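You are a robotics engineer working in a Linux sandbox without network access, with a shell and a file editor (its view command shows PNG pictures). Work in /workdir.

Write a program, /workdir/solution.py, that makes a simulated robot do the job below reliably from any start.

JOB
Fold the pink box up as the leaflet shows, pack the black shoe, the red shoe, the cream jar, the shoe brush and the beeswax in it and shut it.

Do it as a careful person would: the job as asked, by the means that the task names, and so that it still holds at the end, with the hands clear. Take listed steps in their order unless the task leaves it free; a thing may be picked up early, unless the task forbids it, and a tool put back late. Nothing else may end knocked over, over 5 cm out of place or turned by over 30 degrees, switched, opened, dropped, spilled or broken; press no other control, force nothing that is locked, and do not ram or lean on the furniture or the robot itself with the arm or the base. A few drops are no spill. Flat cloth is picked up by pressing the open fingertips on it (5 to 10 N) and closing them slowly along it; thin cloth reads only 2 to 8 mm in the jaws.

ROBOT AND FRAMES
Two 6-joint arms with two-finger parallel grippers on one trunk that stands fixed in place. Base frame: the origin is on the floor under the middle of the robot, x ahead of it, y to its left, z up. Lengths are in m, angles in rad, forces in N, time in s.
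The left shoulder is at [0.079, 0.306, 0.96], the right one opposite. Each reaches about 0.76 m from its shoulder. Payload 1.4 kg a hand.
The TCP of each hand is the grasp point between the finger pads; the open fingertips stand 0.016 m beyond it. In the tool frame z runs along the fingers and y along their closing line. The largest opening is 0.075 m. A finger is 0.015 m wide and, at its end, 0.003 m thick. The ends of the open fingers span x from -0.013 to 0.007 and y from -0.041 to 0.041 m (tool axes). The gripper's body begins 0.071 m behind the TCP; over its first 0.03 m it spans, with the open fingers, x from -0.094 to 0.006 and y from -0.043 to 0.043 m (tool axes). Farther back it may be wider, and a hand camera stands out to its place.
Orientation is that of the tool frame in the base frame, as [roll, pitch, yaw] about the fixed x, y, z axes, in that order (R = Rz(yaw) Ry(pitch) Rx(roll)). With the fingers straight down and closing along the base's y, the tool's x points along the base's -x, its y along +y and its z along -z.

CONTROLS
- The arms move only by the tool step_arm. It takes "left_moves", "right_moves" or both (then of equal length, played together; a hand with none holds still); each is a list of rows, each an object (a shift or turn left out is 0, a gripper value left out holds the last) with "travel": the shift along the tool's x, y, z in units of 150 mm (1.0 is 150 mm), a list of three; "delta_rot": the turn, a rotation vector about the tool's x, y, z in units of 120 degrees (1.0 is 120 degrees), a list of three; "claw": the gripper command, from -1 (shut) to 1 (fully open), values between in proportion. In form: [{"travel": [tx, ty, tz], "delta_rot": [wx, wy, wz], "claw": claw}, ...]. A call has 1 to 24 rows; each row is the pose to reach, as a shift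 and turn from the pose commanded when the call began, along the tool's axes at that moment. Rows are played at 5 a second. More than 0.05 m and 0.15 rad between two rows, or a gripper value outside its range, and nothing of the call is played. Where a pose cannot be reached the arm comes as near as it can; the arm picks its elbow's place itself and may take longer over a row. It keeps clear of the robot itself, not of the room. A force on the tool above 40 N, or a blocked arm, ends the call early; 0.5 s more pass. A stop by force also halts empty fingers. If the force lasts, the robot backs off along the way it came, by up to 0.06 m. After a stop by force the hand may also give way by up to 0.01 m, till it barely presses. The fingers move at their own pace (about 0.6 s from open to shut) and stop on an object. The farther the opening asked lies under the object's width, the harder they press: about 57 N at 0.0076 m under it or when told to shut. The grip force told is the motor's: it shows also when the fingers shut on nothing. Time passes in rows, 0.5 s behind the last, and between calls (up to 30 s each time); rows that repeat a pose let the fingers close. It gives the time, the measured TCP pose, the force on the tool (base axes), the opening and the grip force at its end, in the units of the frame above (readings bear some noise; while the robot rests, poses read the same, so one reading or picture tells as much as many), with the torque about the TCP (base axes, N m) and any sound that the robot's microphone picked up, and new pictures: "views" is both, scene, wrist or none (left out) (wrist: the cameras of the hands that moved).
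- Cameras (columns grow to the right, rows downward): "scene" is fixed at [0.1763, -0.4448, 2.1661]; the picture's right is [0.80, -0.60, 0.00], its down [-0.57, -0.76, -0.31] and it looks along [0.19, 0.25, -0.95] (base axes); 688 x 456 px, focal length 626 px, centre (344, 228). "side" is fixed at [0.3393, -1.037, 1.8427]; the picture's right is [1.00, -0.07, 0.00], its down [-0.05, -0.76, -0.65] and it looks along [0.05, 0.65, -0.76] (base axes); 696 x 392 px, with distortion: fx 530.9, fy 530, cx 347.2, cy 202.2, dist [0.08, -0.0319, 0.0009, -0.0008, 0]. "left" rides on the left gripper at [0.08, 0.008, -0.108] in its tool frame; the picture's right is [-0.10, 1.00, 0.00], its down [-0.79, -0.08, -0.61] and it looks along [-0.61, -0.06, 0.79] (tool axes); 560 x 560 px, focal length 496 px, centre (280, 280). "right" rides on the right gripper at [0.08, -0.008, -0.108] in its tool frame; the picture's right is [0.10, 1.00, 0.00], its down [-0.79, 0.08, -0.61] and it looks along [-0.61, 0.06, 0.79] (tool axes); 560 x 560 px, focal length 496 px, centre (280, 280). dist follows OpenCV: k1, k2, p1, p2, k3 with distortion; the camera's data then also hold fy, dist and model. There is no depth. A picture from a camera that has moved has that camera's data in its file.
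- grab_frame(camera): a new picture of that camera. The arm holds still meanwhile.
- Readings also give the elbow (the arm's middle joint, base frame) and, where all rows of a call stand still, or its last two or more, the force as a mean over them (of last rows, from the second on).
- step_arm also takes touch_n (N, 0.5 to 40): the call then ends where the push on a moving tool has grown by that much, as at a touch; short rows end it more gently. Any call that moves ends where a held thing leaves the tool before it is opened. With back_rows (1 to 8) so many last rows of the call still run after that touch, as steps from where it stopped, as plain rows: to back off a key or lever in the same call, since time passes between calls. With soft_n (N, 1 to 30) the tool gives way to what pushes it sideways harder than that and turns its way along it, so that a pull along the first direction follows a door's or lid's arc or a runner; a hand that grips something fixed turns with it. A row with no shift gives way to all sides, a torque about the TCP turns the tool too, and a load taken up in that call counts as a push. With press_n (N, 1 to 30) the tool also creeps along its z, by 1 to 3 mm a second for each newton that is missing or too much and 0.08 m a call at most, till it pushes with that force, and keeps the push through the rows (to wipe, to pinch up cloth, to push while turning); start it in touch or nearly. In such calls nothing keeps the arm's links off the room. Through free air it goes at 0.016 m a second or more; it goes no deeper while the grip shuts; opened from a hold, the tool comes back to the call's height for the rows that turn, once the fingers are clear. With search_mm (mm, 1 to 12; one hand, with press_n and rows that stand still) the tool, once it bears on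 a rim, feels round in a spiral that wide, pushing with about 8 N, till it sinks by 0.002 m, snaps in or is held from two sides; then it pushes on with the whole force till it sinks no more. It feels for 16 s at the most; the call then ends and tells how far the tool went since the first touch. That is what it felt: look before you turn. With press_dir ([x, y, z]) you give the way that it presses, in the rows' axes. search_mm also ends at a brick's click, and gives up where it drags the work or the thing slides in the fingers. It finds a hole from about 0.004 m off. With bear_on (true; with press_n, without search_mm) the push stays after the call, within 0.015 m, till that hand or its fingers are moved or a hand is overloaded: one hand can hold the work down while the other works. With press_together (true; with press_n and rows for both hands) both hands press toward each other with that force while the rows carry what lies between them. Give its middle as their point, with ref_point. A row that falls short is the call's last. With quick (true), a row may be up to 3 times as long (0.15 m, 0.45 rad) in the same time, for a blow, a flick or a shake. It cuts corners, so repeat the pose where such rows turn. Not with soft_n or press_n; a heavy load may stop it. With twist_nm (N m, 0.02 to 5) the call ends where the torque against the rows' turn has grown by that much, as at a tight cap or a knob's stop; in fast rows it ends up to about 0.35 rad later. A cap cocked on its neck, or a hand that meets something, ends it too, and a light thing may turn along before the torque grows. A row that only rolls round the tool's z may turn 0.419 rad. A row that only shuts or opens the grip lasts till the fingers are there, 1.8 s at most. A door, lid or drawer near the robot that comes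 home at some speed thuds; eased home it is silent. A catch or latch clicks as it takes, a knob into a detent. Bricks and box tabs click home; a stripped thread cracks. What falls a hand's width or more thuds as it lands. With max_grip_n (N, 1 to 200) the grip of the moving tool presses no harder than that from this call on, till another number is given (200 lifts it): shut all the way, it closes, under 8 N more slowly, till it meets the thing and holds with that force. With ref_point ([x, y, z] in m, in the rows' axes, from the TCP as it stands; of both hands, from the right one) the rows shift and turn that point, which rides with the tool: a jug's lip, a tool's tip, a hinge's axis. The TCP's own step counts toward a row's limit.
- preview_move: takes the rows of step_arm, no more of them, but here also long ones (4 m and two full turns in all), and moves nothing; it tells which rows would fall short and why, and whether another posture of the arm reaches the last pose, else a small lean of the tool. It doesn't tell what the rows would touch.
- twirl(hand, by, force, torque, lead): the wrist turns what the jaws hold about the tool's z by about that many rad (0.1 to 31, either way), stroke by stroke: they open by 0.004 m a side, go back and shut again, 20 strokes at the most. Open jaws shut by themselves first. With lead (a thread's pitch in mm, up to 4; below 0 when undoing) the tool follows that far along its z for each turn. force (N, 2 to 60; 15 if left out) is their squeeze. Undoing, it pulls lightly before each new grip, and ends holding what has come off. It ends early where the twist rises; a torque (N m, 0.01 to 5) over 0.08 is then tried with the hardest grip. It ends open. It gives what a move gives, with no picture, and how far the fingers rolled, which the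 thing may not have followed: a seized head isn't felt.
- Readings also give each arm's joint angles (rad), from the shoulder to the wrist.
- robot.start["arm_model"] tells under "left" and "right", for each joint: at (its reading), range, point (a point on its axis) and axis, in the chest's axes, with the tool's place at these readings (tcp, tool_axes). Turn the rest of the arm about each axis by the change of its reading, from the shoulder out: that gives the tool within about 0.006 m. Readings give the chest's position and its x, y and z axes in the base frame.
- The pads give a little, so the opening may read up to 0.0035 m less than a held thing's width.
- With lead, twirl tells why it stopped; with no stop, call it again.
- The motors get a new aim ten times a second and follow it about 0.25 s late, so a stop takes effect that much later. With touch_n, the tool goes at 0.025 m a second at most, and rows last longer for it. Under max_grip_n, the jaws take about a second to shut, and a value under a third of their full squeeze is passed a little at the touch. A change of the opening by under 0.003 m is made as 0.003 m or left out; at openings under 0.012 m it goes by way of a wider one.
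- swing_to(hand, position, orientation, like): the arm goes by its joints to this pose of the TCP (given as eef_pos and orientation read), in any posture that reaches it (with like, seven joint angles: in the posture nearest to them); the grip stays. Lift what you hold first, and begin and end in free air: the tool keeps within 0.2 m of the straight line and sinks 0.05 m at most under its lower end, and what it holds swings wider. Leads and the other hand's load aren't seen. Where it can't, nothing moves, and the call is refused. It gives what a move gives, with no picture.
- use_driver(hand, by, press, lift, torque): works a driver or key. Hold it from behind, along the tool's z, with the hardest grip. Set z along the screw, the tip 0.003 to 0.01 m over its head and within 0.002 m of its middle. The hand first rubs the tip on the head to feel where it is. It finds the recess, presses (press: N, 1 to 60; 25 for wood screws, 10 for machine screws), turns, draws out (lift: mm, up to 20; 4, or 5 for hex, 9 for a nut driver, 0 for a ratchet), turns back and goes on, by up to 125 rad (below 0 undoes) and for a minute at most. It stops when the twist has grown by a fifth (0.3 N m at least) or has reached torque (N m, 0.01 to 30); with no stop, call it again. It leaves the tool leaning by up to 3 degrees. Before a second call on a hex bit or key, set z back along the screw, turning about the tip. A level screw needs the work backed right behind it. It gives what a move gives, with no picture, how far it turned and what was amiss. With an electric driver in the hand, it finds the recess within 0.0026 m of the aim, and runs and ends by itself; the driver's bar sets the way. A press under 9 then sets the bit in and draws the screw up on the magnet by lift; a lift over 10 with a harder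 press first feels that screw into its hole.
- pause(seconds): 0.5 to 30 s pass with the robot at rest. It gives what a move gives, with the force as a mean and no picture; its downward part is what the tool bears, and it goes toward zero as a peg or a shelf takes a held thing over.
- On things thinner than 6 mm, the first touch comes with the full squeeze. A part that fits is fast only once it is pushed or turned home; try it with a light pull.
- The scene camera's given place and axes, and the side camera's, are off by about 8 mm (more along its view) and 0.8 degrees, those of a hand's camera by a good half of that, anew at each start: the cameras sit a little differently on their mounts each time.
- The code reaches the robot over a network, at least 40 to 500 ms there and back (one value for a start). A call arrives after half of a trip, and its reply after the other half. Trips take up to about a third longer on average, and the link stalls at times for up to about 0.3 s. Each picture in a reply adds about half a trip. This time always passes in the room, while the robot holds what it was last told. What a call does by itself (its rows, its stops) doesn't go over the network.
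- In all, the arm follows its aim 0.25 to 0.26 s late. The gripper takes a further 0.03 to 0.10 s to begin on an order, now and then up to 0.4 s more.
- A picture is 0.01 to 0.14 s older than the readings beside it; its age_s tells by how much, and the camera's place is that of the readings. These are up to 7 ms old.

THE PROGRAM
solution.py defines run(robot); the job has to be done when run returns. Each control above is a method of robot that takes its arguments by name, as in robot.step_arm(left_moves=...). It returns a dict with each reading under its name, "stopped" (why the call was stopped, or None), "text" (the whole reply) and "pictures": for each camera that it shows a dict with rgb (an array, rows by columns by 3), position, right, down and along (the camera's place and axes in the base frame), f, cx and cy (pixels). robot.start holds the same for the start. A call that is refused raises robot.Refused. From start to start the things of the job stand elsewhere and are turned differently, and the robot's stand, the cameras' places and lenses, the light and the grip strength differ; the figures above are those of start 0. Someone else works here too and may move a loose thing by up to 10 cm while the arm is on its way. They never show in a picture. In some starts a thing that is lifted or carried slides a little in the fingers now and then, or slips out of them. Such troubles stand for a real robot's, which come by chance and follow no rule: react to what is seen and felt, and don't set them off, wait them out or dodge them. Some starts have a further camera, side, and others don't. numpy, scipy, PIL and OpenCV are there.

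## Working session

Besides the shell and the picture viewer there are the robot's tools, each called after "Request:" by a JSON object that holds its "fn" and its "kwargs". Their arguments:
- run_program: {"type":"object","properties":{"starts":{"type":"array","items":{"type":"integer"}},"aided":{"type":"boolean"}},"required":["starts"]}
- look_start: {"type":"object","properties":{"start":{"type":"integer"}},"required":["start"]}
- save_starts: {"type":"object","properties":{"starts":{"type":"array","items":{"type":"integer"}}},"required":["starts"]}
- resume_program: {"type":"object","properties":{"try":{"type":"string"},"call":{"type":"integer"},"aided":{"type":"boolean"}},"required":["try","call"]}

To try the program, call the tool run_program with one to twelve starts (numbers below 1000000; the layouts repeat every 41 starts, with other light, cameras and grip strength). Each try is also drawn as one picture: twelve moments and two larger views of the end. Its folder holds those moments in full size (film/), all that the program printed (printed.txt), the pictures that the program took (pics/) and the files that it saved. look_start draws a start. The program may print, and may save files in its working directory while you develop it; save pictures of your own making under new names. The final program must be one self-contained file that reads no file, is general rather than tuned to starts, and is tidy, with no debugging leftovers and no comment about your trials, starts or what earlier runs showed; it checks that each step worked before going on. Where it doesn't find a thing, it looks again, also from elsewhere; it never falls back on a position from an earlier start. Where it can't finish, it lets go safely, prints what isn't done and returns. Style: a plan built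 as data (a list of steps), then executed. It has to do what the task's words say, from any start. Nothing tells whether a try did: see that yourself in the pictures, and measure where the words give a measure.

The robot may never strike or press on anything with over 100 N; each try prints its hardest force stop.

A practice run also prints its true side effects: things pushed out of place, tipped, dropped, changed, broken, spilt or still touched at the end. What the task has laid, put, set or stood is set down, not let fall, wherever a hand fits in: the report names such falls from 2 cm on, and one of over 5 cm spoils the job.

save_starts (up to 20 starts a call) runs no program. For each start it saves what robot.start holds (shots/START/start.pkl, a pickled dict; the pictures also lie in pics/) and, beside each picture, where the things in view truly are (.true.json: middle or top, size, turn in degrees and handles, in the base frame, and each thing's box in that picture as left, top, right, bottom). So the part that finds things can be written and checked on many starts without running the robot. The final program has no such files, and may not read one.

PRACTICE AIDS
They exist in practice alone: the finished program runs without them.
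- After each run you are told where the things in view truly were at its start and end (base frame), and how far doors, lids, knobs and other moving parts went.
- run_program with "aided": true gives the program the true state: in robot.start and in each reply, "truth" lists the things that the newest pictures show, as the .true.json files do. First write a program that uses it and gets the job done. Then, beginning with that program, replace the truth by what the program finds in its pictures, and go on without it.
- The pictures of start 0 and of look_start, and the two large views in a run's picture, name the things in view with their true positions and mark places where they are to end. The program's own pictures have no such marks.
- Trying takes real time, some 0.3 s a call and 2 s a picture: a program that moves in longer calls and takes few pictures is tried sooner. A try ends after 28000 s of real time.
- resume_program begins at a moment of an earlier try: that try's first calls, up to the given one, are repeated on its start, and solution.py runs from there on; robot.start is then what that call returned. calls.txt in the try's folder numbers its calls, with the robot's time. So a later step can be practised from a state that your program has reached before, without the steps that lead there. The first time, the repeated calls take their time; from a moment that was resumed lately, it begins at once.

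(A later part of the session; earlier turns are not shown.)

```bash
cd /workdir && sed -n '/^class Ways/,$p' src/f_plan.py; cat ck.py; cat src/e_start.py | sed -n 1,125p
```

```text
class Ways:
    """Those of some ways for which the box itself leaves room. It is given as points, at once or for each pose."""

    def __init__(self, ways, points):
        poses = stack([stack(way.outline()) for way in ways])
        stages = points if isinstance(points, list) else [points] * poses.gap.shape[1]
        room = np.min([hand_clearance(poses.tool[:, i], poses.gap[:, i], stage) + 3 for i, stage in enumerate(stages)], 0)
        room, self.body = np.minimum(room, hand_bottom(poses.tool, poses.gap).min(1)), np.r_[stages[0], stages[-2]]
        self.ways, self.poses = np.array(ways)[room > 0], poses[room > 0]
        self.room, self.tall = np.minimum(room[room > 0] * 2, ENOUGH), self.body[self.body[:, 2] > 70][::3]

    def open_to(self, arm, box, obstacles, spare=-3):
        """The ways that an arm can go when the box is at a place, as (way, room, balls) and the best first."""
        poses = self.poses.moved(box)
        index = np.flatnonzero(slack(solve(arm.hand, poses.tool)).min(1) > -3)
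        if not len(index) or distance_to(BEAM, apply(box, self.body[::2])).min(initial=ENOUGH) < 6:
            return []
        room, filled = sweep(arm, poses[index], obstacles, apply(box, self.tall), spare)
        found = zip(self.ways[index], np.minimum(room.min(1), self.room[index]), filled)
        return sorted([option for option in found if option[1] > 0], key=lambda option: option[0].cost - option[1])


def pair_up(arm, box, work, help, least):
    """An arm's best working way, with the best way for the other one to help if that is wanted: (score, ways)."""
    cell, best, helpers = arm.cell, (least, []), None
    other = cell.arms[OTHER[arm.hand]]
    for way, room, filled in work.open_to(arm, box, cell.fixtures):
        if room - way.cost <= best[0]:
            break
        if help is None:
            return room - way.cost, [way.given(arm, box)]
        helpers = help.open_to(other, box, cell.fixtures) if helpers is None else helpers
        hopes = np.array([min(room, its_room) - way.cost - helper.cost for helper, its_room, _ in helpers])
        for first in range(0, len(helpers), 12):
            group = [i for i in np.argsort(-hopes, kind="stable")[first:first + 12] if hopes[i] > best[0]]
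            if not group:
                break
            theirs = np.array([helpers[i][2] for i in group])
            spare = np.minimum(between(filled, theirs[:, -1:]).min(1), between(filled[:1], theirs[:, :-1]).min(1))
            scores = np.minimum(hopes[group], spare - way.cost - [helpers[i][0].cost for i in group])
            if scores.max() > best[0]:
                best = scores.max(), [way.given(arm, box), helpers[group[scores.argmax()]][0].given(other, box)]
    return best


def arrange(cell, phases, box, least):
    """The best score above the least, and the ways, for one hand to work through phases given as (work, help)."""
    best = least, []
    for arm in cell.arms.values():
        score, ways = ENOUGH, []
        for work, help in phases:
            its_score, its_ways = pair_up(arm, box, work, help, best[0])
            score, ways = min(score, its_score), ways + its_ways
            if not its_ways:
                break
        else:
            best = score, ways
    return best
from vdev import *
class R:
    class Refused(Exception): pass
    start=pickle.load(open('/workdir/shots/0/start.pkl','rb'))
def load(run,start,call):
    d=pickle.load(open(f'runs/{run:03d}_start{start}/ck_{call:04d}.pkl','rb')); cell=Cell(R); cell.world.__dict__.update(d['world']); cell.__dict__.update(d['extra'])
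    for h,a in d['arms'].items():
        g=Pose(None); g.__dict__.update(a['goal']); cell.arms[h].__dict__.update(a,goal=g)
    return cell
def open_steps(cell):
    for title,adv,steps in PLAN[1:]:
        o=[s for s in steps if not s.done(cell)]
        if o: return o
# ---------------------------------------------------------------- getting about, looking round and calibrating

EYE = np.array([80.0, 0, -108.0])               # a hand camera's place in the tool
GAZE = unit([-0.39, 0, 0.92])                   # the middle of the part of its picture that the fingers leave free


def upright(hand, point, lean=0.0, tilt=0.0, roll=0.0):
    """The tool's turn over a point: leaning out from the arm's foot, tilted sideways and rolled."""
    return rz(bearing(point[0] - 60, point[1] - 300 * SIDE[hand])) @ ry(-lean) @ rx(tilt) @ rz(roll) @ DOWN


def aimed(turn, target, distance):
    """The tool pose with the given turn whose camera looks at the target."""
    return shift(*(np.asarray(target) - apply(turn, EYE + GAZE * distance))) @ turn


def steepness(eye, target):
    return bearing(length((eye - target)[..., :2]), (eye - target)[..., 2])


def raised(arm, tool, height):
    """A pose so much higher; where the arm needs that, drawn in or out or leaning out. It may still be out of reach."""
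    centre = shift(*tool[:3, 3]) @ rz(bearing(*(tool - FOOT[arm.hand])[:2, 3]))
    draws, leans = grid((0, 12, 25, 45, 70, -25, -50), (0, 6, 12, 20, 30)).T
    tools = centre @ shift(-draws, 0, height) @ ry(-leans) @ inverse(centre) @ tool
    margins = arm.plan(Pose(tools))[2]
    return tools[np.where(margins > 1.5, abs(draws) + 2 * leans, 1000 - margins).argmin()] if height > 0 else tool


def travel(arm, pose):
    """Go to a pose, high enough for the hand and its load to pass over all that stands on the table."""
    obstacles, best, ends = arm.cell.obstacles(), (-np.inf, None), np.array([arm.goal.tool, pose.tool])
    for level in TABLE + np.array([0, 100, 140, 180, 220, 260, 300]):
        lifted = np.array([raised(arm, end, level - end[2, 3]) for end in ends])
        if level > TABLE and (arm.plan(Pose(lifted))[2] < np.minimum(arm.plan(Pose(ends))[2], 1)).any():
            continue
        q = solve(arm.hand, np.array([ends[0], *lifted, ends[1]]))
        way = forward(arm.hand, np.concatenate([np.linspace(q[i], q[i + 1], count)[1:] for i, count in enumerate((4, 24, 4))]))
        room = hand_clearance(way, np.full(len(way), OPEN), obstacles)
        if arm.load is not None:
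            room = np.minimum(room, cKDTree(obstacles).query(apply(way, arm.load))[0].min(1))
        room = room[np.min(length(way[:, None, :3, 3] - ends[:, :3, 3]), 1) > 15].min(initial=ENOUGH)
        best = max(best, (room, lifted, way), key=lambda option: option[0])
        if room >= ENOUGH:
            break
    _, (up, over), way = best
    if arm.load is not None:
        return arm.move(*map(Pose, way), step=30, turn=7, holding=True)
    if up[2, 3] > ends[0, 2, 3]:
        arm.move(Pose(up), step=40)
    try:
        arm.swing(Pose(over, pose.gap))
    except arm.cell.robot.Refused:
        arm.move(*[Pose(tool, pose.gap) for tool in way[3:-3]], step=30, turn=7)
    if over[2, 3] > ends[1, 2, 3]:
        arm.move(pose, step=35)


def parked(hand, back=0):
    place = 200 - 140 * back, (560 + 40 * back) * SIDE[hand], 990
    return shift(*place) @ upright(hand, place)


def park(cell, *hands, back=0):
    """Take hands out of the way and out of the scene camera's view."""
    for hand in hands or HANDS:
        arm, tool = cell.arms[hand], parked(hand, back)
        if length((arm.goal.tool - tool)[:3, 3]) > 30 or arm.goal.gap < OPEN - 3:
            travel(arm, Pose(tool, OPEN))


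def in_plain_view(cell, points):
    """Whether the scene camera sees points, well inside its picture and past the parked arms."""
    view = View("scene", cell.robot.start["pictures"]["scene"])
    arms = np.concatenate([balls(links(hand, solve(hand, parked(hand))), OPEN) for hand in HANDS])
    pixels, hiding = (view.pixels(apply(inverse(cell.world.camera(view)), each)) for each in (points, arms))
    return (abs(pixels - view.centre) < view.centre - 14).all(-1) & (cKDTree(hiding).query(pixels)[0] > 30)


def back_off(arm):
    """Set down what the hand holds, let go, and draw the fingers out of whatever they are in."""
    if arm.goal.force.any() or length(arm.push()) > 2:
        arm.move(Pose(arm.tool()), step=15)
    arm.astray = 0.0
    if arm.load is not None and arm.gap() > 8:
        drop = apply(arm.goal.tool, arm.load)[:, 2].min() - TABLE
        for _ in range(int(drop / 8) + 1):
            arm.move(Pose(shift(z=-8) @ arm.goal.tool, 0.0))
            if arm.push()[2] < -3:
                break
    arm.load, gap = None, min(arm.gap() + 14, OPEN)
    if arm.goal.tool[2, 3] < TABLE + 200:
        arm.move(*[Pose(arm.goal.tool, gap)] * 3, max_grip_n=200)
        with contextlib.suppress(Stuck):
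            arm.move(Pose(arm.goal.tool @ shift(z=-30)), step=10)
        while arm.goal.tool[2, 3] < TABLE + 200:
            arm.move(Pose(raised(arm, arm.goal.tool, 40)), step=15)


def withdraw(cell):
    """Free both hands and park them, as far as that can be done."""
    steps = [functools.partial(back_off, arm) for arm in cell.arms.values()]
    for step in steps + [functools.partial(park, cell, hand) for hand in HANDS * 2]:
        with contextlib.suppress(Stuck, cell.robot.Refused):
            step()


def find_box(world, view):
    """Bring the box's place up to date from a picture of the whole table, also if it has been moved."""
    best = 0.0, None
    for reach, turn, grain, enough in ((0, 0, 0, 0.8), (40, 16, 6, 0.6), (140, 56, 10, 0.6), (260, 180, 16, 0.45)):
        state = world.state
        for _ in range(2 if reach and world.loose_creases() else 1):
            if reach:
                state = world.search_box(view, 16, 6, world.search_box(view, reach, turn, state, grain), grain=4)
            trial = copy.deepcopy(world)
            trial.set_box(world.box(state), *((20, 8) if reach else (4, 1.5)))
            trial.search_angles(view)
            state = trial.state
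        best = max(best, (trial.see_box(view, least=0.45), trial), key=lambda fit: fit[0])
        if best[0] > enough:
            world.state, world.covariance = best[1].state, best[1].covariance
            return
    raise Stuck("the box cannot be made out")
```

```bash
cd /workdir && cat > /tmp/t.py <<'EOF'
from ck import *
for call,st in ((449,(410,-80,45)),(464,(410,-120,45)),(477,(410,-160,45)),(523,(420,-30,105))):
    cell=load(111,276,call); steps=open_steps(cell)
    print(call,believed(cell.world),cell.world.state[:3],cell.near_edge,cell.left_edge)
    for s in steps:
        p=s.planner(cell); w=s.ways(cell.world.angles(),s.name)[0]
        r=[p(b,0) for b in (box_at(*st),cell.world.box())]
        print('  ',s.name,len(w[0].ways),len(w[1].ways),[(round(float(a),1),[(x.arm.hand,getattr(x,'pitch',None)) for x in b]) for a,b in r], w[1].room.round(0))
EOF
PYTHONPATH=. python3 /tmp/t.py; tail -3 runs/111_start276/log.txt; cat runs/111_start276/printed.txt | head -30
```

```text
    see 886 scene 1.08
  survey [403.8 -96.4 151.3] SL93 SR94 FL92 FR86 BL90 BR81 FW90 WT80 IW100 BW84 LID92 WL94 WR93 FLAP86 | 396 -100 z741 yaw151 t0  missing [] bla[7 3] cre[7 5] red[6 2] sho[9 4] bee[10  4]
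The box is folded, packed and shut.
Setback: an arm cannot follow its way
Setback: the arms cannot reach what is to be done
Setback: the arms cannot reach what is to be done
Setback: the arms cannot reach what is to be done
Setback: the arms cannot reach what is to be done
Setback: the shoe brush did not come down to its place
The box is folded, packed and shut.Traceback (most recent call last):
  File "/tmp/t.py", line 1, in <module>
    from ck import *
  File "/workdir/ck.py", line 1, in <module>
    from vdev import *
  File "/workdir/vdev.py", line 3, in <module>
    exec('\n'.join(l for f in sorted(glob.glob('/workdir/src/*.py')) for l in open(f).read().split('\n') if not l.endswith('#D')))
    ~~~~^^^^^^^^^^^^^^^^^^^^^^^^^^^^^^^^^^^^^^^^^^^^^^^^^^^^^^^^^^^^^^^^^^^^^^^^^^^^^^^^^^^^^^^^^^^^^^^^^^^^^^^^^^^^^^^^^^^^^^^^^^
  File "<string>", line 12, in <module>
ModuleNotFoundError: No module named 'cv2'
```

```bash
cd /workdir && cp /tmp/t.py t_tmp.py && python3 t_tmp.py
```

```text
Traceback (most recent call last):
  File "/workdir/t_tmp.py", line 4, in <module>
    print(call,believed(cell.world),cell.world.state[:3],cell.near_edge,cell.left_edge)
               ^^^^^^^^
NameError: name 'believed' is not defined
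```

```bash
cd /workdir && sed -i 's/believed(cell.world)/{k:round(float(v)) for k,v in cell.world.angles().items()}/' t_tmp.py && python3 t_tmp.py
```

```text
449 {'front wall': 90, 'wall top': 80, 'inner wall': 100, 'back wall': 41, 'lid': 2, 'lid flap': 0, 'left side': 88, 'left front ear': 91, 'left back ear': 90, 'left wing': 0, 'right side': 94, 'right front ear': 86, 'right back ear': 90, 'right wing': 0} [386.9  -3.9   6.5] 197.0 411.0
   left wing 12 50 [(0.0, []), (0.0, [])] [22. 22. 22. 22. 22. 22. 22. 22. 22. 11. 22. 22. 22. 22. 22. 22. 22. 22. 22.  1. 22. 22. 22. 22. 11. 22. 22. 22. 22. 16. 22. 22. 22. 22. 13. 22. 22. 22. 22. 22. 22. 22. 22. 22.  8. 22. 22. 22. 22.
 22.]
   right wing 9 50 [(13.1, [('left', np.float64(40.0)), ('right', None)]), (0.0, [])] [22. 22. 22. 22. 22. 22. 22. 22. 22. 11. 22. 22. 22. 22. 22. 22. 22. 22. 22.  1. 22. 22. 22. 22. 11. 22. 22. 22. 22. 16. 22. 22. 22. 22. 13. 22. 22. 22. 22. 22. 22. 22. 22. 22.  8. 22. 22. 22. 22.
 22.]
464 {'front wall': 90, 'wall top': 80, 'inner wall': 100, 'back wall': 39, 'lid': 4, 'lid flap': 0, 'left side': 90, 'left front ear': 91, 'left back ear': 90, 'left wing': 0, 'right side': 94, 'right front ear': 86, 'right back ear': 89, 'right wing': 0} [409.6 -79.1  45.1] 197.0 411.0
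   left wing 12 50 [(0.0, []), (0.0, [])] [22. 22. 22. 22. 22. 22. 22. 22. 22. 10. 22. 22. 22. 22. 22. 22. 22. 22. 22.  5. 22. 22. 22. 22. 10. 22. 22. 22. 22. 14. 22. 22. 22. 22. 14. 22. 22. 22. 22. 22. 22. 22. 22. 22.  8. 22. 22. 22. 22.
 22.]
   right wing 9 50 [(13.1, [('left', np.float64(40.0)), ('right', None)]), (0.0, [])] [22. 22. 22. 22. 22. 22. 22. 22. 22. 10. 22. 22. 22. 22. 22. 22. 22. 22. 22.  5. 22. 22. 22. 22. 10. 22. 22. 22. 22. 14. 22. 22. 22. 22. 14. 22. 22. 22. 22. 22. 22. 22. 22. 22.  8. 22. 22. 22. 22.
 22.]
477 {'front wall': 90, 'wall top': 80, 'inner wall': 100, 'back wall': 38, 'lid': 4, 'lid flap': 0, 'left side': 92, 'left front ear': 91, 'left back ear': 90, 'left wing': 0, 'right side': 94, 'right front ear': 86, 'right back ear': 89, 'right wing': 0} [ 408.7 -117.7   45. ] 197.0 411.0
   left wing 12 50 [(0.0, []), (0.0, [])] [22. 22. 22. 22. 22. 22. 22. 22. 22.  9. 22. 22. 22. 22. 22. 22. 22. 22. 22.  9. 22. 22. 22. 22. 10. 22. 22. 22. 22. 12. 22. 22. 22. 22. 15. 22. 22. 22. 22. 22. 22. 22. 22. 22.  8. 22. 22. 22. 22.
 22.]
   right wing 9 50 [(13.1, [('left', np.float64(40.0)), ('right', None)]), (0.0, [])] [22. 22. 22. 22. 22. 22. 22. 22. 22.  9. 22. 22. 22. 22. 22. 22. 22. 22. 22.  9. 22. 22. 22. 22. 10. 22. 22. 22. 22. 12. 22. 22. 22. 22. 15. 22. 22. 22. 22. 22. 22. 22. 22. 22.  8. 22. 22. 22. 22.
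 22.]
523 {'front wall': 90, 'wall top': 80, 'inner wall': 100, 'back wall': 35, 'lid': 5, 'lid flap': 0, 'left side': 92, 'left front ear': 91, 'left back ear': 90, 'left wing': 0, 'right side': 95, 'right front ear': 86, 'right back ear': 88, 'right wing': 92} [ 451.8 -136.5   44.6] 197.0 411.0
   left wing 12 50 [(13.1, [('right', np.float64(-40.0)), ('left', None)]), (0.0, [])] [22. 22. 22. 22. 22. 22. 22. 22. 22.  9. 22. 22. 22. 22. 22. 22. 22. 22. 22.  9. 22. 22. 22. 22. 10. 22. 22. 22. 22. 12. 22. 22. 22. 22. 15. 22. 22. 22. 22. 22. 22. 22. 22. 22.  8. 22. 22. 22. 22.
 22.]
```

```bash
cd /workdir && cat > t_tmp.py <<'EOF'
from ed import *
sub('f_plan.py',"""        if not len(index) or distance_to(BEAM, apply(box, self.body[::2])).min(initial=ENOUGH) < 6:
            return []
        room, filled = sweep(arm, poses[index], obstacles, apply(box, self.tall), spare)
        found = zip(self.ways[index], np.minimum(room.min(1), self.room[index]), filled)
""","""        off_beam = 2.5 * distance_to(BEAM, apply(box, self.body[::2])).min(initial=ENOUGH) - 5 if len(index) else 0
        if off_beam <= 0:
            return []
        room, filled = sweep(arm, poses[index], obstacles, apply(box, self.tall), spare)
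        found = zip(self.ways[index], np.minimum(room.min(1), self.room[index]).clip(max=off_beam), filled)
""")
EOF
python3 t_tmp.py; grep -n "BEAM" src/*.py | cut -c1-200; sed -n 385,402p runs/111_start276/log.txt | cut -c1-220; sed -n 160,188p runs/111_start281/log.txt | cut -c1-200;  sed -n 228,240p runs/111_start277/log.txt | cut -c1-200
```

```text
src/a_geom.py:229:BEAM = np.array([(-100, -430, 806), (162, 430, 870)])           # it carries the arms
src/a_geom.py:231:ROUND_BEAM = BEAM + [(0, 0, -24), (4, 0, 0)]                    # what the arms keep out of
src/f_plan.py:123:             (distance_to(ROUND_BEAM, filled[..., ::2, :, :]) - np.maximum(RADII, 8)).min((-1, -2)),
src/f_plan.py:156:        off_beam = 2.5 * distance_to(BEAM, apply(box, self.body[::2])).min(initial=ENOUGH) - 5 if len(index) else 0
src/i_move.py:13:    rooms = [cKDTree(cell.fixtures).query(points, distance_upper_bound=40)[0] - 5, distance_to(BEAM, points),
    see 688 scene 0.87
  survey [440.5   3.1 165.2] SL93 SR94 FL91 FR86 BL89 BR87 FW90 WT80 IW100 BW25 LID11 WL94 WR93 FLAP69 | 433 -1 z741 yaw165 t0 FLAP67 missing [] sho[10  5] bee[12  4] bla[7 5] cre[7 5] red[7 2]
CHECKPOINT 0688 call 688 t1249 cpu100
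== DO shoe brush score 15 at [440.5   3.1 165.2] Grasp r{}(0, -15, 0) c2 Grasp r{}(0, -15, 0) c5
  look shoe brush 0.88 [ 3. -1.  0.] 63
  look shoe brush 0.84 [-3.  0.  2.] 54
  703 astride miss [-0.7  0.4  2. ] P [-0.4 -0.1 -0.3] g56.0/0 SL90 BL89 BW31 WL88 WR87 FLAP67
  704 gripped miss [-1.3  0.8 -0.6] P [-0.3 -0.2  0.4] g25.6/18 SL90 BL89 BW31 WL88 WR87 FLAP67
  look shoe brush 0.60 [-4.  -3.  -6.3] 43
  714 down miss [ 1.1 -0.2 13.9] P [ 0.8  0.4 -4.4] g25.5/17 SL90 FL90 BL89 FW89 WT78 IW101 BW31 WL88
  look shoe brush 0.59 [-1.  -5.  -5.1] 43
  723 down miss [ 1.5  1.7 14. ] P [ 1.4  0.1 -5. ] g25.5/17 SL90 BL89 BW31 WL88 WR87 FLAP67
Setback: the shoe brush did not come down to its place
    see 735 scene 0.89
  survey [440.4   3.2 165.1] SL93 SR94 FL91 FR86 BL89 BR87 FW90 WT80 IW100 BW25 LID11 WL94 WR93 FLAP69 | 433 -1 z741 yaw165 t0 FLAP67 missing [] bee[12  4] sho[10  5] bla[7 5] cre[7 5] red[7 2]
CHECKPOINT 0735 call 735 t1316 cpu101
== DO shoe brush score 15 at [440.4   3.2 165.1] Grasp r{}(0, -15, 0) c2 Grasp r{}(0, -15, 0) c5
  look shoe brush 0.85 [ 6. -1.  0.] 64
    see 304 scene 0.78
    see 304 scene 0.79
  survey [379.    0.3   0.2] SL93 SR91 FL90 FR90 BL-15 BR-10 | 371 -3 z742 yaw0 t0  missing [] cre[8 2] sho[8 2] bee[9 2] red[8 3] bla[ 6 -1]
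CHECKPOINT 0304 call 304 t582 cpu30
== DO left back ear score 19 at [379.    0.3   0.2] Grip l{pitch75, sense1} Hold r{}
    see 308 right 0.72
  check ['right', 'left'] True [1.6 0. ]
  314 hold miss [-2.2  1.7 -0.5] P [-0.3 -0.1 -7.7] g75.0/0 SL88 SR87 FR90 BL-14
    see 316 left 0.43
    see 318 right 0.50
    see 319 scene 0.47
  check ['left', 'right'] False [0. 0.]
Setback: the box is not where it was
    see 334 scene 0.75
    see 334 scene 0.75
  survey [379.4   0.9   0.2] SL93 SR92 FL90 FR90 BL-15 BR-10 | 371 -3 z742 yaw0 t0  missing [] cre[8 2] sho[8 2] bee[9 2] red[8 3] bla[ 6 -1]
CHECKPOINT 0334 call 334 t626 cpu31
== DO left back ear score 19 at [379.4   0.9   0.2] Grip l{pitch75, sense1} Hold r{}
    see 338 right 0.67
  check ['right', 'left'] True [1.3 0.1]
  344 hold miss [ 1.   1.  -0.3] P [-0.3 -0.2 -7.7] g75.0/0 SL88 SR87 FR90 BL-14
    see 346 left 0.40
    see 348 right 0.47
    see 349 scene 0.47
  check ['left', 'right'] False [0. 0.]
Setback: the box is not where it was
    see 364 scene 0.77
    see 364 scene 0.78
  survey [379.1   0.7   0.2] SL93 SR91 FL90 FR90 BL-15 BR-10 | 371 -3 z742 yaw0 t0  missing [] cre[8 2] sho[8 2] bee[9 2] red[8 3] bla[ 6 -1]
CHECKPOINT 0454 call 454 t796 cpu39
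== DO back wall score 22 at [391.8  20.9 171.8] LidStroke r{sense1, along-60, pitch0} FrontPinch l{}
    see 459 left 1.00
  check ['left', 'right'] True [2.8 0.5]
  466 hold miss [ 1.4 -0.9  0.7] P [ 0.2 -0.  -0.4] g8.6/56 SL90 FL90 BL85 FW90 WT80 IW100
    see 468 right 0.89
  check ['right', 'left'] True [2.  0.1]
  469 tilt miss [ 0.9 -0.2  0.4] P [ 0.  -0.5 -0.3] g8.6/56 SL90 FL90 BL85 FW90 WT80 IW100
  472 under tip [194.6   5.9] P [1.7 0.  2.4] g0.0/39 SL90 FL90 BL85 FW90 WT80 IW101
  473 34 tip [164.5  93.5] P [-0.5  0.4  2. ] g0.0/39 SL90 FL90 BL85 FW90 WT80 IW101 LID11
Setback: the fingers did not get under the lid
    see 489 scene 0.31
    see 489 scene 0.78
```

```bash
cd /workdir && cat src/h_pack.py
```

```text
# ---------------------------------------------------------------- handling the things

SLOTS = {"black shoe": (47, -24, 0), "red shoe": (47, 32, 0), "cream jar": (-82, -20, 0),
         "shoe brush": (-62, 40, 0), "beeswax": (-35, -20, 90)}
HOVER, PULL, HOPELESS = 80.0, 60.0, -8.0


class Grasp(Way):
    """The jaws take a thing across, pitched along it. If they come skewed or tilted, they turn it their way as they shut."""

    def __init__(self, name, across, pitch, along, skew=0, tilt=0, play=15):
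        long, wide, high = THINGS[name]
        self.frame, self.kind = np.eye(4), (across % 180 * (long > wide), pitch, along)
        self.width = long if abs(sin(across)) > 0.9 else wide
        self.gap = min(self.width / cos(skew) + 2 * play, OPEN)
        spot = shift(z=max(high / 2, 14, 12 + self.gap / 2 * abs(sin(tilt)))) @ rz(across) @ shift(along)
        hand = DOWN @ ry(pitch) @ shift(z=10 - TIP)
        self.held, self.turn = spot @ hand, rz(skew) @ spot @ rx(tilt) @ hand
        self.cost = abs(pitch) / 10 + abs(skew) / 4 + abs(tilt) / 3 + abs(along) / 6 + (15 - play) / 4 + (self.width > wide)

    def at(self, height, gap):
        return Pose(self.frame @ shift(z=height) @ self.turn, gap)

    def outline(self):
        return [self.at(height, self.gap) for height in (HOVER, 35, 0)]


@functools.cache
def grasps(name, plain):
    """The ways to pick a thing up, plain or of all kinds, and the ways to set it down."""
    long, wide, _ = THINGS[name]
    turns = range(0, 360, 30 if long == wide else 90 if long < 60 else 180)
    choices = list(itertools.product(turns, range(-45, 46, 15), (0,) if plain or name != "shoe brush" else (0, -17, 17)))
    skews = (0,) if long == wide else (0, -15, 15, -30, 30)
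    manners = itertools.product(skews, (0,) if plain else (0, -12, 12, -24, 24), (15,) if plain else (15, 5))
    picks = [Grasp(name, *choice, *manner) for manner in manners for choice in choices]
    return Ways(picks, NOTHING), [Grasp(name, *choice, play=1) for choice in choices]


class Transfers:
    """The ways in which either hand can pick a thing up, to choose from for a goal."""

    def __init__(self, cell, name, obstacles, pose=None):
        pose = cell.things[name] if pose is None else pose
        for plain in (True, False):
            picks, places = grasps(name, plain)
            found = {arm: picks.open_to(arm, pose, obstacles, -3 if plain else 4) for arm in cell.arms.values()}
            self.hope = max((room - pick.cost for options in found.values() for pick, room, _ in options), default=-np.inf)
            if self.hope > 8:
                break
        self.allowance = np.clip(8 - self.hope, 0, 30)      # a thing that is hard to take is taken all the same
        self.options, self.easy = [], False
        for arm, options in found.items():
            best = {pick.kind: (room, pick.given(arm, pose)) for pick, room, _ in reversed(options)}
            if best:
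                self.options.append((arm, best, Ways([place for place in places if place.kind in best], NOTHING)))
            self.easy |= plain and any(abs(pick.kind[1]) <= 15 and room > 7 for room, pick in best.values())

    def best(self, goal, obstacles, least, spare):
        """The best score above the least, and the pick and the place that have it."""
        best = least, []
        for arm, picks, places in self.options:
            for place, room, _ in places.open_to(arm, goal, obstacles, spare):
                its_room, pick = picks[place.kind]
                score = min(min(room, its_room) - pick.cost + self.allowance, room)
                if score > best[0]:
                    best = score, [pick, place.given(arm, goal)]
        return best


def hope_for(cell, name, pose=None):
    """How well a thing could be taken if the box were out of the way."""
    return max(Transfers(cell, name, np.r_[cell.fixtures, cell.loose_points(name)], pose).hope, -30)


def look_for(cell, view, name, expected):
    """A thing's pose near where it is expected, turned as little from that as can be. A grazing view tells nothing."""
    score, seen = see_thing(view, cell.world, name, [expected[:2, 3]], 26, expected[2, 3] - TABLE)
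    print("  look", name, "%.2f" % score, None if seen is None else place_of(seen) - place_of(expected), "%.0f" % steepness(cell.world.camera(view)[:3, 3], expected[:3, 3]))  #D
    if score > LIKELY[name] and steepness(cell.world.camera(view)[:3, 3], expected[:3, 3]) > 38:
        return shift(*seen[:3, 3]) @ rz(place_of(expected)[2] + wrap(place_of(seen)[2] - place_of(expected)[2], min(LOOKS[name][3], 180)))


def aim_at(cell, view, name, pick):
    """Make sure that the thing still lies where the pick expects it, and let the pick follow it."""
    seen = look_for(cell, view, name, pick.frame)
    if seen is None:
        del cell.things[name]
    else:
        cell.things[name] = seen
    expect(seen is not None and (apart(seen, pick.frame) < (20, 20)).all(), f"the {name} is not where it was")
    pick.frame = seen


def pick_up(cell, name, pick):
    arm = pick.arm
    park(cell, OTHER[arm.hand])
    aim_at(cell, peek(arm, apply(pick.frame, (0, 0, 15)), pick.at(HOVER, OPEN).tool), name, pick)
    travel(arm, pick.at(HOVER, pick.gap))
    arm.move(pick.at(45, pick.gap))
    if steepness(apply(arm.tool(), EYE), pick.frame[:3, 3]) > 45:
        aim_at(cell, cell.look(arm.hand), name, pick)
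        arm.move(pick.at(40, pick.gap))
    arm.settle(1.5)
    arm.move(pick.at(0, pick.gap), step=12)
    show("astride", pick)
    expect(pick.miss()[2] < 6, f"the fingers came down on the {name}")
    arm.move(*[pick.at(0, 0.0)] * 7, max_grip_n=20)
    show("gripped", pick)
    expect(0.68 * pick.width < arm.gap() < pick.width + 9, f"the {name} is not between the jaws")
    arm.load = apply(inverse(pick.held), thing_points(name))
    arm.move(pick.at(15, 0.0), pick.at(50, 0.0), step=15, holding=True)


def set_down(cell, name, place):
    """Lower the thing to its place, allowing for how it has slid in the jaws. Tells whether it is seen to lie there."""
    arm, goal = place.arm, place.frame
    travel(arm, place.at(50, 0.0))
    arm.settle(1.5)
    expect(arm.gap() > 10, f"the {name} slipped from the jaws")
    held = arm.tool() @ inverse(place.held)
    held = box_at(*place_of(held)) @ shift(z=held[2, 3] - TABLE)
    seen = look_for(cell, cell.look(arm.hand), name, held)
    if seen is not None:
        slid, turned = apply(inverse(arm.tool()), seen[:3, 3]) - apply(inverse(arm.tool()), held[:3, 3]), apart(seen, held)[1]
        if abs(slid[1]) < 5 and turned < 16 and max(length(slid), turned) > 3:
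            place.frame = goal @ inverse(seen) @ held
    cell.things[name] = goal
    arm.move(place.at(40, 0.0), place.at(10, 0.0), place.at(-2, 0.0), step=10, holding=True)
    show("down", place)
    expect(place.miss()[2] < 13, f"the {name} did not come down to its place")
    gap = arm.gap() + 10
    arm.move(*[place.at(-1, gap)] * 3, max_grip_n=200)
    arm.load = None
    arm.move(place.at(35, gap), place.at(HOVER, gap), step=15)
    seen = look_for(cell, cell.look(arm.hand), name, goal)
    if seen is not None and (apart(seen, goal) < (20, 25)).all():
        cell.things[name] = seen
        return True
    return False


def slots(cell, name, box):
    """A thing's places in the box: one, or two while it is empty. At the first the shoes lie to the left."""
    ends = [np.sign(pose[0, 3] * SLOTS[other][0]) for other, pose in cell.packed.items()][:1]
    x, y, yaw = SLOTS[name]
    return [box @ shift(x * end, y, CARD) @ rz(yaw) for end in ends or np.copysign(1, box[1, 0]) * np.array([1, -1])]


def take_stock(cell):
    """Count as packed what lies in the folded box, near enough to its place there."""
    box = cell.world.box()
    for name, pose in list(cell.things.items()) if cell.world.angle("inner wall") > 80 else ():
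        if any((apart(pose, slot, min(LOOKS[name][3], 180)) < (22, 28)).all() for slot in slots(cell, name, box)):
            cell.packed[name] = shift(z=CARD) @ inverse(box) @ box_at(*place_of(cell.things.pop(name)))


def transfer(cell, name, pick, place):
    """Take a thing into the box or to another place on the table; if it will not go there, take it back."""
    pick_up(cell, name, pick)
    del cell.things[name]
    try:
        if set_down(cell, name, place):
            take_stock(cell)
    except (Stuck, cell.robot.Refused):
        cell.things.pop(name, None)
        if pick.arm.load is not None and pick.arm.gap() > 10:
            set_down(cell, name, pick)
        raise
    cell.put_aside.add(name)


class Rake(Way):
    """Half-open fingers go down behind a thing, given as points, and draw it along x."""

    HEIGHT = 13.0

    def __init__(self, points, lean):
        x, _, z = points[abs(points[:, 1]) < 26].T
        behind = (x - (z - self.HEIGHT) * sin(lean) / cos(lean)).min() - 10 - FINGER_END / cos(lean)
        self.frame, self.cost = shift(behind, 0, self.HEIGHT), lean / 15
        self.turn = rz(180) @ ry(-lean) @ DOWN @ shift(z=-TIP)

    def at(self, height, pull=0.0):
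        return Pose(self.frame @ shift(pull, 0, height) @ self.turn, 26.0)

    def outline(self):
        return [self.at(HOVER), self.at(40), self.at(0), self.at(0, PULL + 10), self.at(HOVER, PULL)]

    def draw(self, name):
        self.arm.move(self.at(0), step=8)
        show("behind", self)
        expect(self.miss()[2] < 8, f"the fingers came down on the {name}")
        self.arm.move(self.at(0, PULL + 10), step=8)
        show("raked", self)
        self.arm.move(self.at(4, PULL), self.at(HOVER, PULL), step=12)


class Drag(Hold):
    """Shut fingertips press on a thing that they cannot get behind, and draw it along x."""

    def __init__(self, roll, lean):
        super().__init__((6, 0), roll, lean, (2, 0, -3), 0.0)
        self.cost += 15

    def drawn(self, height, share=0.0):
        return self.at(height, share).moved(shift(*PULL * self.frame[:3, 0]))

    def outline(self):
        return [self.at(HOVER), self.at(35), self.at(5), self.drawn(5), self.drawn(HOVER)]

    def draw(self, name):
        for height in range(THINGS[name][2] - 3, 0, -4):
            self.arm.move(self.at(height), step=6)
            show(("drag", height), self)
            if self.arm.push()[2] < -2:
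                break
        self.arm.move(self.at(height, 1), self.drawn(height, 1), step=6)
        show("drawn", self)
        self.arm.move(self.drawn(height), self.drawn(HOVER), step=12)


def ways_out(cell, name):
    """The way to draw a thing toward the table's middle, if it is hard to take where it lies. Shoes are hard to hold askew."""
    if name not in cell.things or cell.drawn.count(name) > 2:
        return []
    pose, obstacles, options = cell.things[name], cell.obstacles(name), [(-np.inf, [])]
    (x, y, _), points, hope = place_of(pose), apply(pose, thing_points(name)), hope_for(cell, name)
    to_rake, to_drag = (HOPELESS, HOPELESS) if name in cell.put_aside else (16, 9) if name.endswith("shoe") else (10, HOPELESS)
    for turn in range(-60, 61, 15) if hope < to_rake else ():
        frame = box_at(x, y, bearing(380 - x, -y / 3) + turn)
        pull = shift(*PULL * frame[:3, 0])
        here, there = apply(inverse(frame), points), apply(pull, points)
        gain = min(hope_for(cell, name, pull @ pose), 20) - hope + (max(reach_to(pose), 480) - max(reach_to(pull @ pose), 480)) / 15
        safe = cell.inside_table(there).min() > min(cell.inside_table(points).min(), 20)
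        if not safe or room_to(obstacles[obstacles[:, 2] > TABLE + 8], there) < 8 or gain < (2 if hope > HOPELESS else 0):
            continue
        kinds = [Ways([Rake(here, lean) for lean in (0, 20, 35, 45, 52)], [here] * 3 + [NOTHING] * 2)]
        if hope < to_drag and not turn:
            kinds.append(Ways([Drag(roll, lean) for roll in range(0, 360, 30) for lean in range(-45, 46, 15)], NOTHING))
        gain -= abs(turn) / 20 + 5 * (Space(cell, []).room(there) < -6)
        options += [(gain + min(room, 12) - way.cost, [way.given(arm, frame)])
                    for kind in kinds for arm in cell.arms.values() for way, room, _ in kind.open_to(arm, frame, obstacles)]
    return max(options, key=lambda option: option[0])[1]


def draw_out(cell, name, way):
    cell.drawn.append(name)
    print("== draw", name, type(way).__name__, way.arm.hand, "c%.0f" % way.cost, place_of(cell.things[name]), place_of(way.frame)[2])  #D
    park(cell, OTHER[way.arm.hand])
    high, low = way.outline()[:2]
    travel(way.arm, high)
    way.arm.move(low)
    way.arm.settle(1.5)
    way.draw(name)
    cell.things[name] = shift(*0.9 * PULL * way.frame[:3, 0]) @ cell.things[name]


def unhem(cell, name):
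    for way in ways_out(cell, name):
        draw_out(cell, name, way)
        survey(cell)


class Space:
    """The part of the table that the box and the hands are going to need."""

    def __init__(self, cell, boxes, poses=()):
        points = surface(cell.world.angles(), lowest=0)
        floor = np.r_[points[points[:, 2] < 50, :2], grid(range(-100, 101, 25), range(-50, 51, 25))]
        floor = apply(np.array([cell.world.box(), *boxes]), np.c_[floor, np.zeros(len(floor))])[..., :2]
        self.floor, self.poses = cKDTree(floor.reshape(-1, 2)), stack(poses) if poses else None

    def room(self, points):
        """How much room a thing, given as points, leaves."""
        room = self.floor.query(points[:, :2])[0].min() - 14
        return room if self.poses is None else min(room, hand_clearance(self.poses.tool, self.poses.gap, points).min() - 6)


def ways_aside(cell, name, space):
    """The pick and place that take a thing out of a space: far from the table's middle, but in easy reach."""
    obstacles = cell.obstacles(name)
    goals = box_at(*grid(np.arange(cell.near_edge + 34, 600, 25), np.arange(cell.left_edge - 34, -600, -25), range(0, 180, 30)).T)
    points = apply(goals, thing_points(name)[::3])
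    crowding = np.maximum(45 - room_to(obstacles, points), 0)
    costs = np.maximum(400 - length(goals[:, :2, 3] - (390, 0)), 0) / 15 + crowding / 4 + np.maximum(abs(reach_to(goals) - 340) - 120, 0) / 8
    costs += 12 * ~in_plain_view(cell, points).all(1) + np.maximum(70 - room_to(cell.fixtures, points), 0) / 3
    usable = (cell.inside_table(points).min(1) > 8) & (crowding < 25) & (room_to(space.floor.data, points[..., :2]) > 24)
    transfers, best = Transfers(cell, name, obstacles), (-np.inf, [])
    for i in sorted(np.flatnonzero(usable), key=costs.__getitem__):
        if min(transfers.hope + transfers.allowance, 14) - costs[i] <= best[0]:
            break
        if space.room(points[i]) > 10:
            score, ways = transfers.best(goals[i], obstacles, max(best[0] + costs[i], 0), -10)
            best = max(best, (min(score, 14) - costs[i] if ways else -np.inf, ways), key=lambda option: option[0])
    if best[1]: print("== aside", name, "%.0f" % best[0], best[1][0].arm.hand, place_of(cell.things[name]), place_of(best[1][1].frame))  #D
    return best[1]


def make_room(cell, space):
    """Put aside what lies in a space; tells whether anything did."""
    rooms = {name: space.room(apply(pose, thing_points(name))) for name, pose in cell.things.items()}
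    crowding = sorted((name for name in rooms if rooms[name] < 0), key=rooms.get, reverse=True)
    for name in crowding:
        unhem(cell, name)
        ways = ways_aside(cell, name, space)
        expect(ways, f"there is no place to put the {name} aside")
        transfer(cell, name, *ways)
    return bool(crowding)
```

```bash
cd /workdir && grep -n "def see_box" -A22 src/d_see.py; ./mk.sh empty.py; cat alldry.sh; (nohup ./alldry.sh > /dev/null 2>&1 &)
```

```text
222:    def see_box(self, view, start=None, wider=(), least=0.6):
223-        """Fit the box's outline; gives the share of the outline in view that matches, and takes a good fit over."""
224-        reaches = wider + ((14, 8, 5, 3, 3) if view.camera in HANDS else (5, 4, 3, 2, 2))
225-
226-        def measure(state, reach):
227-            rims, spots, normals = self._outline(view, state, reach + 3)
228-            offsets, found = find_edges(view.pink, view.clear, spots, normals, reach, 0.3)
229-            edges = spots + normals * offsets[:, None]
230-
231-            def offset(trial):
232-                to_camera, poses = inverse(self.camera(view, trial)), self.panels(trial)
233-                seen = np.concatenate([apply(to_camera @ poses[name], points) for name, points in rims.items()])
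234-                return ((view.pixels(seen) - edges) * normals).sum(1)[found]
235-
236-            clear = view.clear.astype(np.uint8)
237-            return offset, (sample(clear, spots + 4 * normals, 0, 0) * sample(clear, spots - 4 * normals, 0, 0)).sum()
238-
239-        active = np.r_[self.BOX, self.loose_creases(0.1), self.OFFSETS.get(view.camera, []), self.STAND.get(view.camera, []),
240-                       self.MOUNT[view.camera], self.JITTER].astype(int)
241-        state, covariance, misses, expected = self._fit(self.state if start is None else start, active, measure, reaches)
242-        share = (abs(misses) < 1.3).sum() / max(expected, 30)
243-        if share > least:
244-            self._accept(state, covariance)
#!/bin/bash
cd /workdir; export OMP_NUM_THREADS=1
seq ${1:-0} ${2:-40} | xargs -P2 -I{} sh -c 'timeout 150 python3 dryrun.py {} || echo {} TIMEOUT' > v/alldry.txt
sort -n v/alldry.txt | sed 's/The box is folded, packed and shut./ok/' | cut -c1-150
```

Request:
{"fn": "run_program", "kwargs": {"starts": [288,290,302,309,314,321,325,324,308,287,313,319], "aided": true}}

```text
start 288: the program ran to its end; ended at 1697 s after 1038 calls; force stops 0; side effects: none; picture: runs/112_start288/film.png
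truly, at the start (base frame, m): pink box middle [0.344, -0.223, 0.741], turned 8.0 degrees; black shoe middle [0.405, 0.192, 0.755], turned -87.0 degrees; pink box inside top [0.344, -0.221, 0.743], turned 8.0 degrees; red shoe middle [0.219, 0.231, 0.755], turned 99.0 degrees; cream jar middle [0.224, -0.447, 0.755], turned -135.0 degrees; shoe brush middle [0.494, -0.509, 0.753], turned 10.0 degrees; beeswax middle [0.475, -0.415, 0.751], turned 65.0 degrees; pink box lid flap middle [0.308, 0.029, 0.741], turned to 0.0 degrees (shut 90.0, open 0.0); pink box lid middle [0.319, -0.051, 0.741], turned to -0.0 degrees (shut 90.0, open 0.0); pink box left lid wing middle [0.188, -0.067, 0.741], turned to 0.0 degrees (shut 90.0, open 0.0); pink box back wall middle [0.331, -0.134, 0.741], turned to -0.0 degrees (shut 90.0, open 0.0); pink box left back ear middle [0.191, -0.155, 0.741], turned to 0.0 degrees (shut 90.0, open 0.0); pink box right lid wing middle [0.45, -0.029, 0.741], turned to 0.0 degrees (shut 90.0, open 0.0); orange last forepart middle [0.277, -0.595, 0.767], turned -90.0 degrees; red last forepart middle [0.277, -0.68, 0.767], turned -90.0 degrees; pink box right back ear middle [0.472, -0.115, 0.741], turned to 0.0 degrees (shut 90.0, open 0.0)
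truly, at the end (base frame, m): pink box middle [0.337, -0.049, 0.741], turned -15.0 degrees; black shoe middle [0.384, -0.061, 0.758], turned -107.0 degrees; pink box inside top [0.338, -0.048, 0.743], turned -15.0 degrees; red shoe middle [0.402, -0.024, 0.758], turned -100.0 degrees; cream jar middle [0.268, -0.014, 0.758], turned -157.0 degrees; shoe brush middle [0.297, 0.015, 0.756], turned 78.0 degrees; beeswax middle [0.312, -0.027, 0.754], turned 78.0 degrees; orange last forepart middle [0.277, -0.595, 0.767], turned -90.0 degrees; red last forepart middle [0.277, -0.68, 0.767], turned -90.0 degrees; green last forepart middle [0.277, -0.765, 0.767], turned -90.0 degrees; yellow last forepart middle [0.422, -0.68, 0.767], turned -90.0 degrees; blue last forepart middle [0.422, -0.765, 0.767], turned -90.0 degrees
truly, parts that move: pink box lid flap turns from 90 (shut) to 0 (open) degrees: 0 at the start, 0 to 115.5 on the way, 87.9 at the end; pink box lid turns from 90 (shut) to 0 (open) degrees: -0 at the start, -2.2 to 92.3 on the way, 92.3 at the end; pink box left lid wing turns from 90 (shut) to 0 (open) degrees: 0 at the start, -0.2 to 149.1 on the way, 87.3 at the end; pink box back wall turns from 90 (shut) to 0 (open) degrees: -0 at the start, -1.9 to 90.6 on the way, 89.7 at the end; pink box left back ear turns from 90 (shut) to 0 (open) degrees: 0 at the start, -27.9 to 144.1 on the way, 89.5 at the end; pink box right lid wing turns from 90 (shut) to 0 (open) degrees: 0 at the start, 0 to 148 on the way, 87.3 at the end; pink box right back ear turns from 90 (shut) to 0 (open) degrees: 0 at the start, -26.7 to 152.2 on the way, 89.5 at the end; pink box left front ear turns from 90 (shut) to 0 (open) degrees: 0 at the start, -27.6 to 148.9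 on the way, 89.5 at the end
Setback: the fingers did not hook over the lid's rim
Setback: the box cannot be made out
The box is folded, packed and shut.

start 290: the program ran to its end; ended at 1664 s after 992 calls; force stops 0; side effects: none; picture: runs/112_start290/film.png
truly, at the start (base frame, m): pink box middle [0.441, -0.044, 0.741], turned 5.0 degrees; black shoe middle [0.668, 0.235, 0.755], turned -164.0 degrees; pink box inside top [0.441, -0.042, 0.743], turned 5.0 degrees; red shoe middle [0.498, 0.294, 0.755], turned -121.0 degrees; cream jar middle [0.452, -0.285, 0.755], turned -104.0 degrees; shoe brush middle [0.581, -0.284, 0.753], turned -113.0 degrees; beeswax middle [0.681, -0.281, 0.751], turned 173.0 degrees; pink box left front ear middle [0.309, -0.149, 0.741], turned to 0.0 degrees (shut 90.0, open 0.0); pink box inner wall middle [0.454, -0.181, 0.741], turned to 0.0 degrees (shut 90.0, open 0.0); pink box wall top middle [0.452, -0.157, 0.741], turned to -0.0 degrees (shut 90.0, open 0.0); pink box front wall middle [0.45, -0.134, 0.741], turned to -0.0 degrees (shut 90.0, open 0.0); pink box left side middle [0.3, -0.058, 0.741], turned to 0.0 degrees (shut 90.0, open 0.0); pink box left back ear middle [0.292, 0.031, 0.741], turned to 0.0 degrees (shut 90.0, open 0.0); orange last forepart middle [0.426, -0.445, 0.767], turned -90.0 degrees; pink box back wall middle [0.433, 0.045, 0.741], turned to -0.0 degrees (shut 90.0, open 0.0); pink box right front ear middle [0.591, -0.122, 0.741], turned to 0.0 degrees (shut 90.0, open 0.0)
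truly, at the end (base frame, m): pink box middle [0.428, -0.128, 0.741], turned 150.0 degrees; black shoe middle [0.397, -0.085, 0.758], turned 59.0 degrees; pink box inside top [0.427, -0.129, 0.743], turned 150.0 degrees; red shoe middle [0.377, -0.138, 0.758], turned -119.0 degrees; cream jar middle [0.511, -0.149, 0.758], turned -136.0 degrees; shoe brush middle [0.465, -0.196, 0.756], turned -120.0 degrees; beeswax middle [0.468, -0.129, 0.754], turned -120.0 degrees; red last forepart middle [0.427, -0.53, 0.767], turned -90.0 degrees; green last forepart middle [0.426, -0.615, 0.767], turned -90.0 degrees; orange last forepart middle [0.426, -0.445, 0.767], turned -90.0 degrees; yellow last forepart middle [0.571, -0.53, 0.767], turned -90.0 degrees; blue last forepart middle [0.571, -0.615, 0.767], turned -90.0 degrees
truly, parts that move: pink box left front ear turns from 90 (shut) to 0 (open) degrees: 0 at the start, -39.5 to 152.8 on the way, 89.5 at the end; pink box inner wall turns from 90 (shut) to 0 (open) degrees: 0 at the start, -0.1 to 111 on the way, 103.3 at the end; pink box wall top turns from 90 (shut) to 0 (open) degrees: -0 at the start, -0 to 98.2 on the way, 75.4 at the end; pink box front wall turns from 90 (shut) to 0 (open) degrees: -0 at the start, -0.2 to 91.3 on the way, 89.5 at the end; pink box left side turns from 90 (shut) to 0 (open) degrees: 0 at the start, 0 to 150.9 on the way, 89.6 at the end; pink box left back ear turns from 90 (shut) to 0 (open) degrees: 0 at the start, -40.1 to 152.4 on the way, 89.3 at the end; pink box back wall turns from 90 (shut) to 0 (open) degrees: -0 at the start, -6.8 to 90.6 on the way, 87.1 at the end; pink box right front ear turns from 90 (shut) to 0 (open) degrees: 0 at the start, -37.3 to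 150 on the way, 89.5 at the end
Setback: a move was stopped (stopped in row 20 (right hand): the arm was blocked (hand on something outside); the commanded pose is now the measured one)
Setback: the black shoe is not where it was
The box is folded, packed and shut.

start 302: the program ran to its end; ended at 1277 s after 768 calls; force stops 0; side effects: none; picture: runs/112_start302/film.png
truly, at the start (base frame, m): pink box middle [0.396, -0.103, 0.741], turned -149.0 degrees; black shoe middle [0.38, 0.142, 0.755], turned 95.0 degrees; pink box inside top [0.397, -0.104, 0.743], turned -149.0 degrees; red shoe middle [0.357, 0.259, 0.755], turned -63.0 degrees; cream jar middle [0.305, -0.38, 0.755], turned -127.0 degrees; shoe brush middle [0.514, -0.509, 0.753], turned 149.0 degrees; beeswax middle [0.519, -0.403, 0.751], turned -89.0 degrees; red last forepart middle [0.327, -0.63, 0.767], turned -90.0 degrees; orange last forepart middle [0.326, -0.545, 0.767], turned -90.0 degrees; pink box inner wall middle [0.326, 0.015, 0.741], turned to 0.0 degrees (shut 90.0, open 0.0); pink box wall top middle [0.338, -0.005, 0.741], turned to -0.0 degrees (shut 90.0, open 0.0); pink box front wall middle [0.35, -0.025, 0.741], turned to -0.0 degrees (shut 90.0, open 0.0); green last forepart middle [0.326, -0.715, 0.767], turned -90.0 degrees; pink box right front ear middle [0.227, -0.096, 0.741], turned to 0.0 degrees (shut 90.0, open 0.0); pink box left front ear middle [0.472, 0.048, 0.741], turned to 0.0 degrees (shut 90.0, open 0.0); pink box right side middle [0.273, -0.175, 0.741], turned to 0.0 degrees (shut 90.0, open 0.0)
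truly, at the end (base frame, m): pink box middle [0.321, -0.023, 0.741], turned -8.0 degrees; black shoe middle [0.369, -0.052, 0.758], turned 80.0 degrees; pink box inside top [0.321, -0.021, 0.743], turned -8.0 degrees; red shoe middle [0.377, 0.0, 0.758], turned -101.0 degrees; cream jar middle [0.233, -0.031, 0.758], turned 166.0 degrees; shoe brush middle [0.267, 0.026, 0.756], turned -98.0 degrees; beeswax middle [0.283, -0.035, 0.754], turned -89.0 degrees; orange last forepart middle [0.326, -0.545, 0.767], turned -90.0 degrees; red last forepart middle [0.327, -0.63, 0.767], turned -90.0 degrees; green last forepart middle [0.326, -0.715, 0.767], turned -90.0 degrees; yellow last forepart middle [0.471, -0.63, 0.767], turned -90.0 degrees; blue last forepart middle [0.471, -0.715, 0.767], turned -90.0 degrees
truly, parts that move: pink box inner wall turns from 90 (shut) to 0 (open) degrees: 0 at the start, -0.2 to 111.5 on the way, 104.1 at the end; pink box wall top turns from 90 (shut) to 0 (open) degrees: -0 at the start, -0.1 to 98.3 on the way, 74.6 at the end; pink box front wall turns from 90 (shut) to 0 (open) degrees: -0 at the start, -2.3 to 91.2 on the way, 89.5 at the end; pink box right front ear turns from 90 (shut) to 0 (open) degrees: 0 at the start, -41.6 to 150.4 on the way, 89.5 at the end; pink box left front ear turns from 90 (shut) to 0 (open) degrees: 0 at the start, -38 to 152.3 on the way, 89.5 at the end; pink box right side turns from 90 (shut) to 0 (open) degrees: 0 at the start, 0 to 151.3 on the way, 89.9 at the end; pink box right lid wing turns from 90 (shut) to 0 (open) degrees: 0 at the start, 0 to 149.5 on the way, 87.4 at the end; pink box right back ear turns from 90 (shut) to 0 (open) degrees: 0 at the start, -42.2 to 152.4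 on the way, 89.3 at the end
Setback: the cream jar is not where it was
The box is folded, packed and shut.

start 309: the program ran to its end; ended at 1668 s after 990 calls; force stops 0; side effects: none; picture: runs/112_start309/film.png
truly, at the start (base frame, m): pink box middle [0.398, -0.135, 0.741], turned -166.0 degrees; black shoe middle [0.522, 0.18, 0.755], turned -105.0 degrees; pink box inside top [0.398, -0.136, 0.743], turned -166.0 degrees; red shoe middle [0.352, 0.156, 0.755], turned 172.0 degrees; cream jar middle [0.478, -0.497, 0.755], turned -161.0 degrees; shoe brush middle [0.258, -0.568, 0.753], turned -62.0 degrees; beeswax middle [0.358, -0.461, 0.751], turned -105.0 degrees; pink box right front ear middle [0.238, -0.08, 0.741], turned to 0.0 degrees (shut 90.0, open 0.0); pink box inner wall middle [0.365, -0.002, 0.741], turned to 0.0 degrees (shut 90.0, open 0.0); pink box wall top middle [0.371, -0.024, 0.741], turned to -0.0 degrees (shut 90.0, open 0.0); pink box front wall middle [0.376, -0.048, 0.741], turned to -0.0 degrees (shut 90.0, open 0.0); pink box right side middle [0.26, -0.169, 0.741], turned to 0.0 degrees (shut 90.0, open 0.0); pink box right back ear middle [0.282, -0.255, 0.741], turned to 0.0 degrees (shut 90.0, open 0.0); pink box right lid wing middle [0.312, -0.338, 0.741], turned to 0.0 degrees (shut 90.0, open 0.0); pink box left front ear middle [0.514, -0.012, 0.741], turned to 0.0 degrees (shut 90.0, open 0.0); pink box back wall middle [0.42, -0.222, 0.741], turned to -0.0 degrees (shut 90.0, open 0.0)
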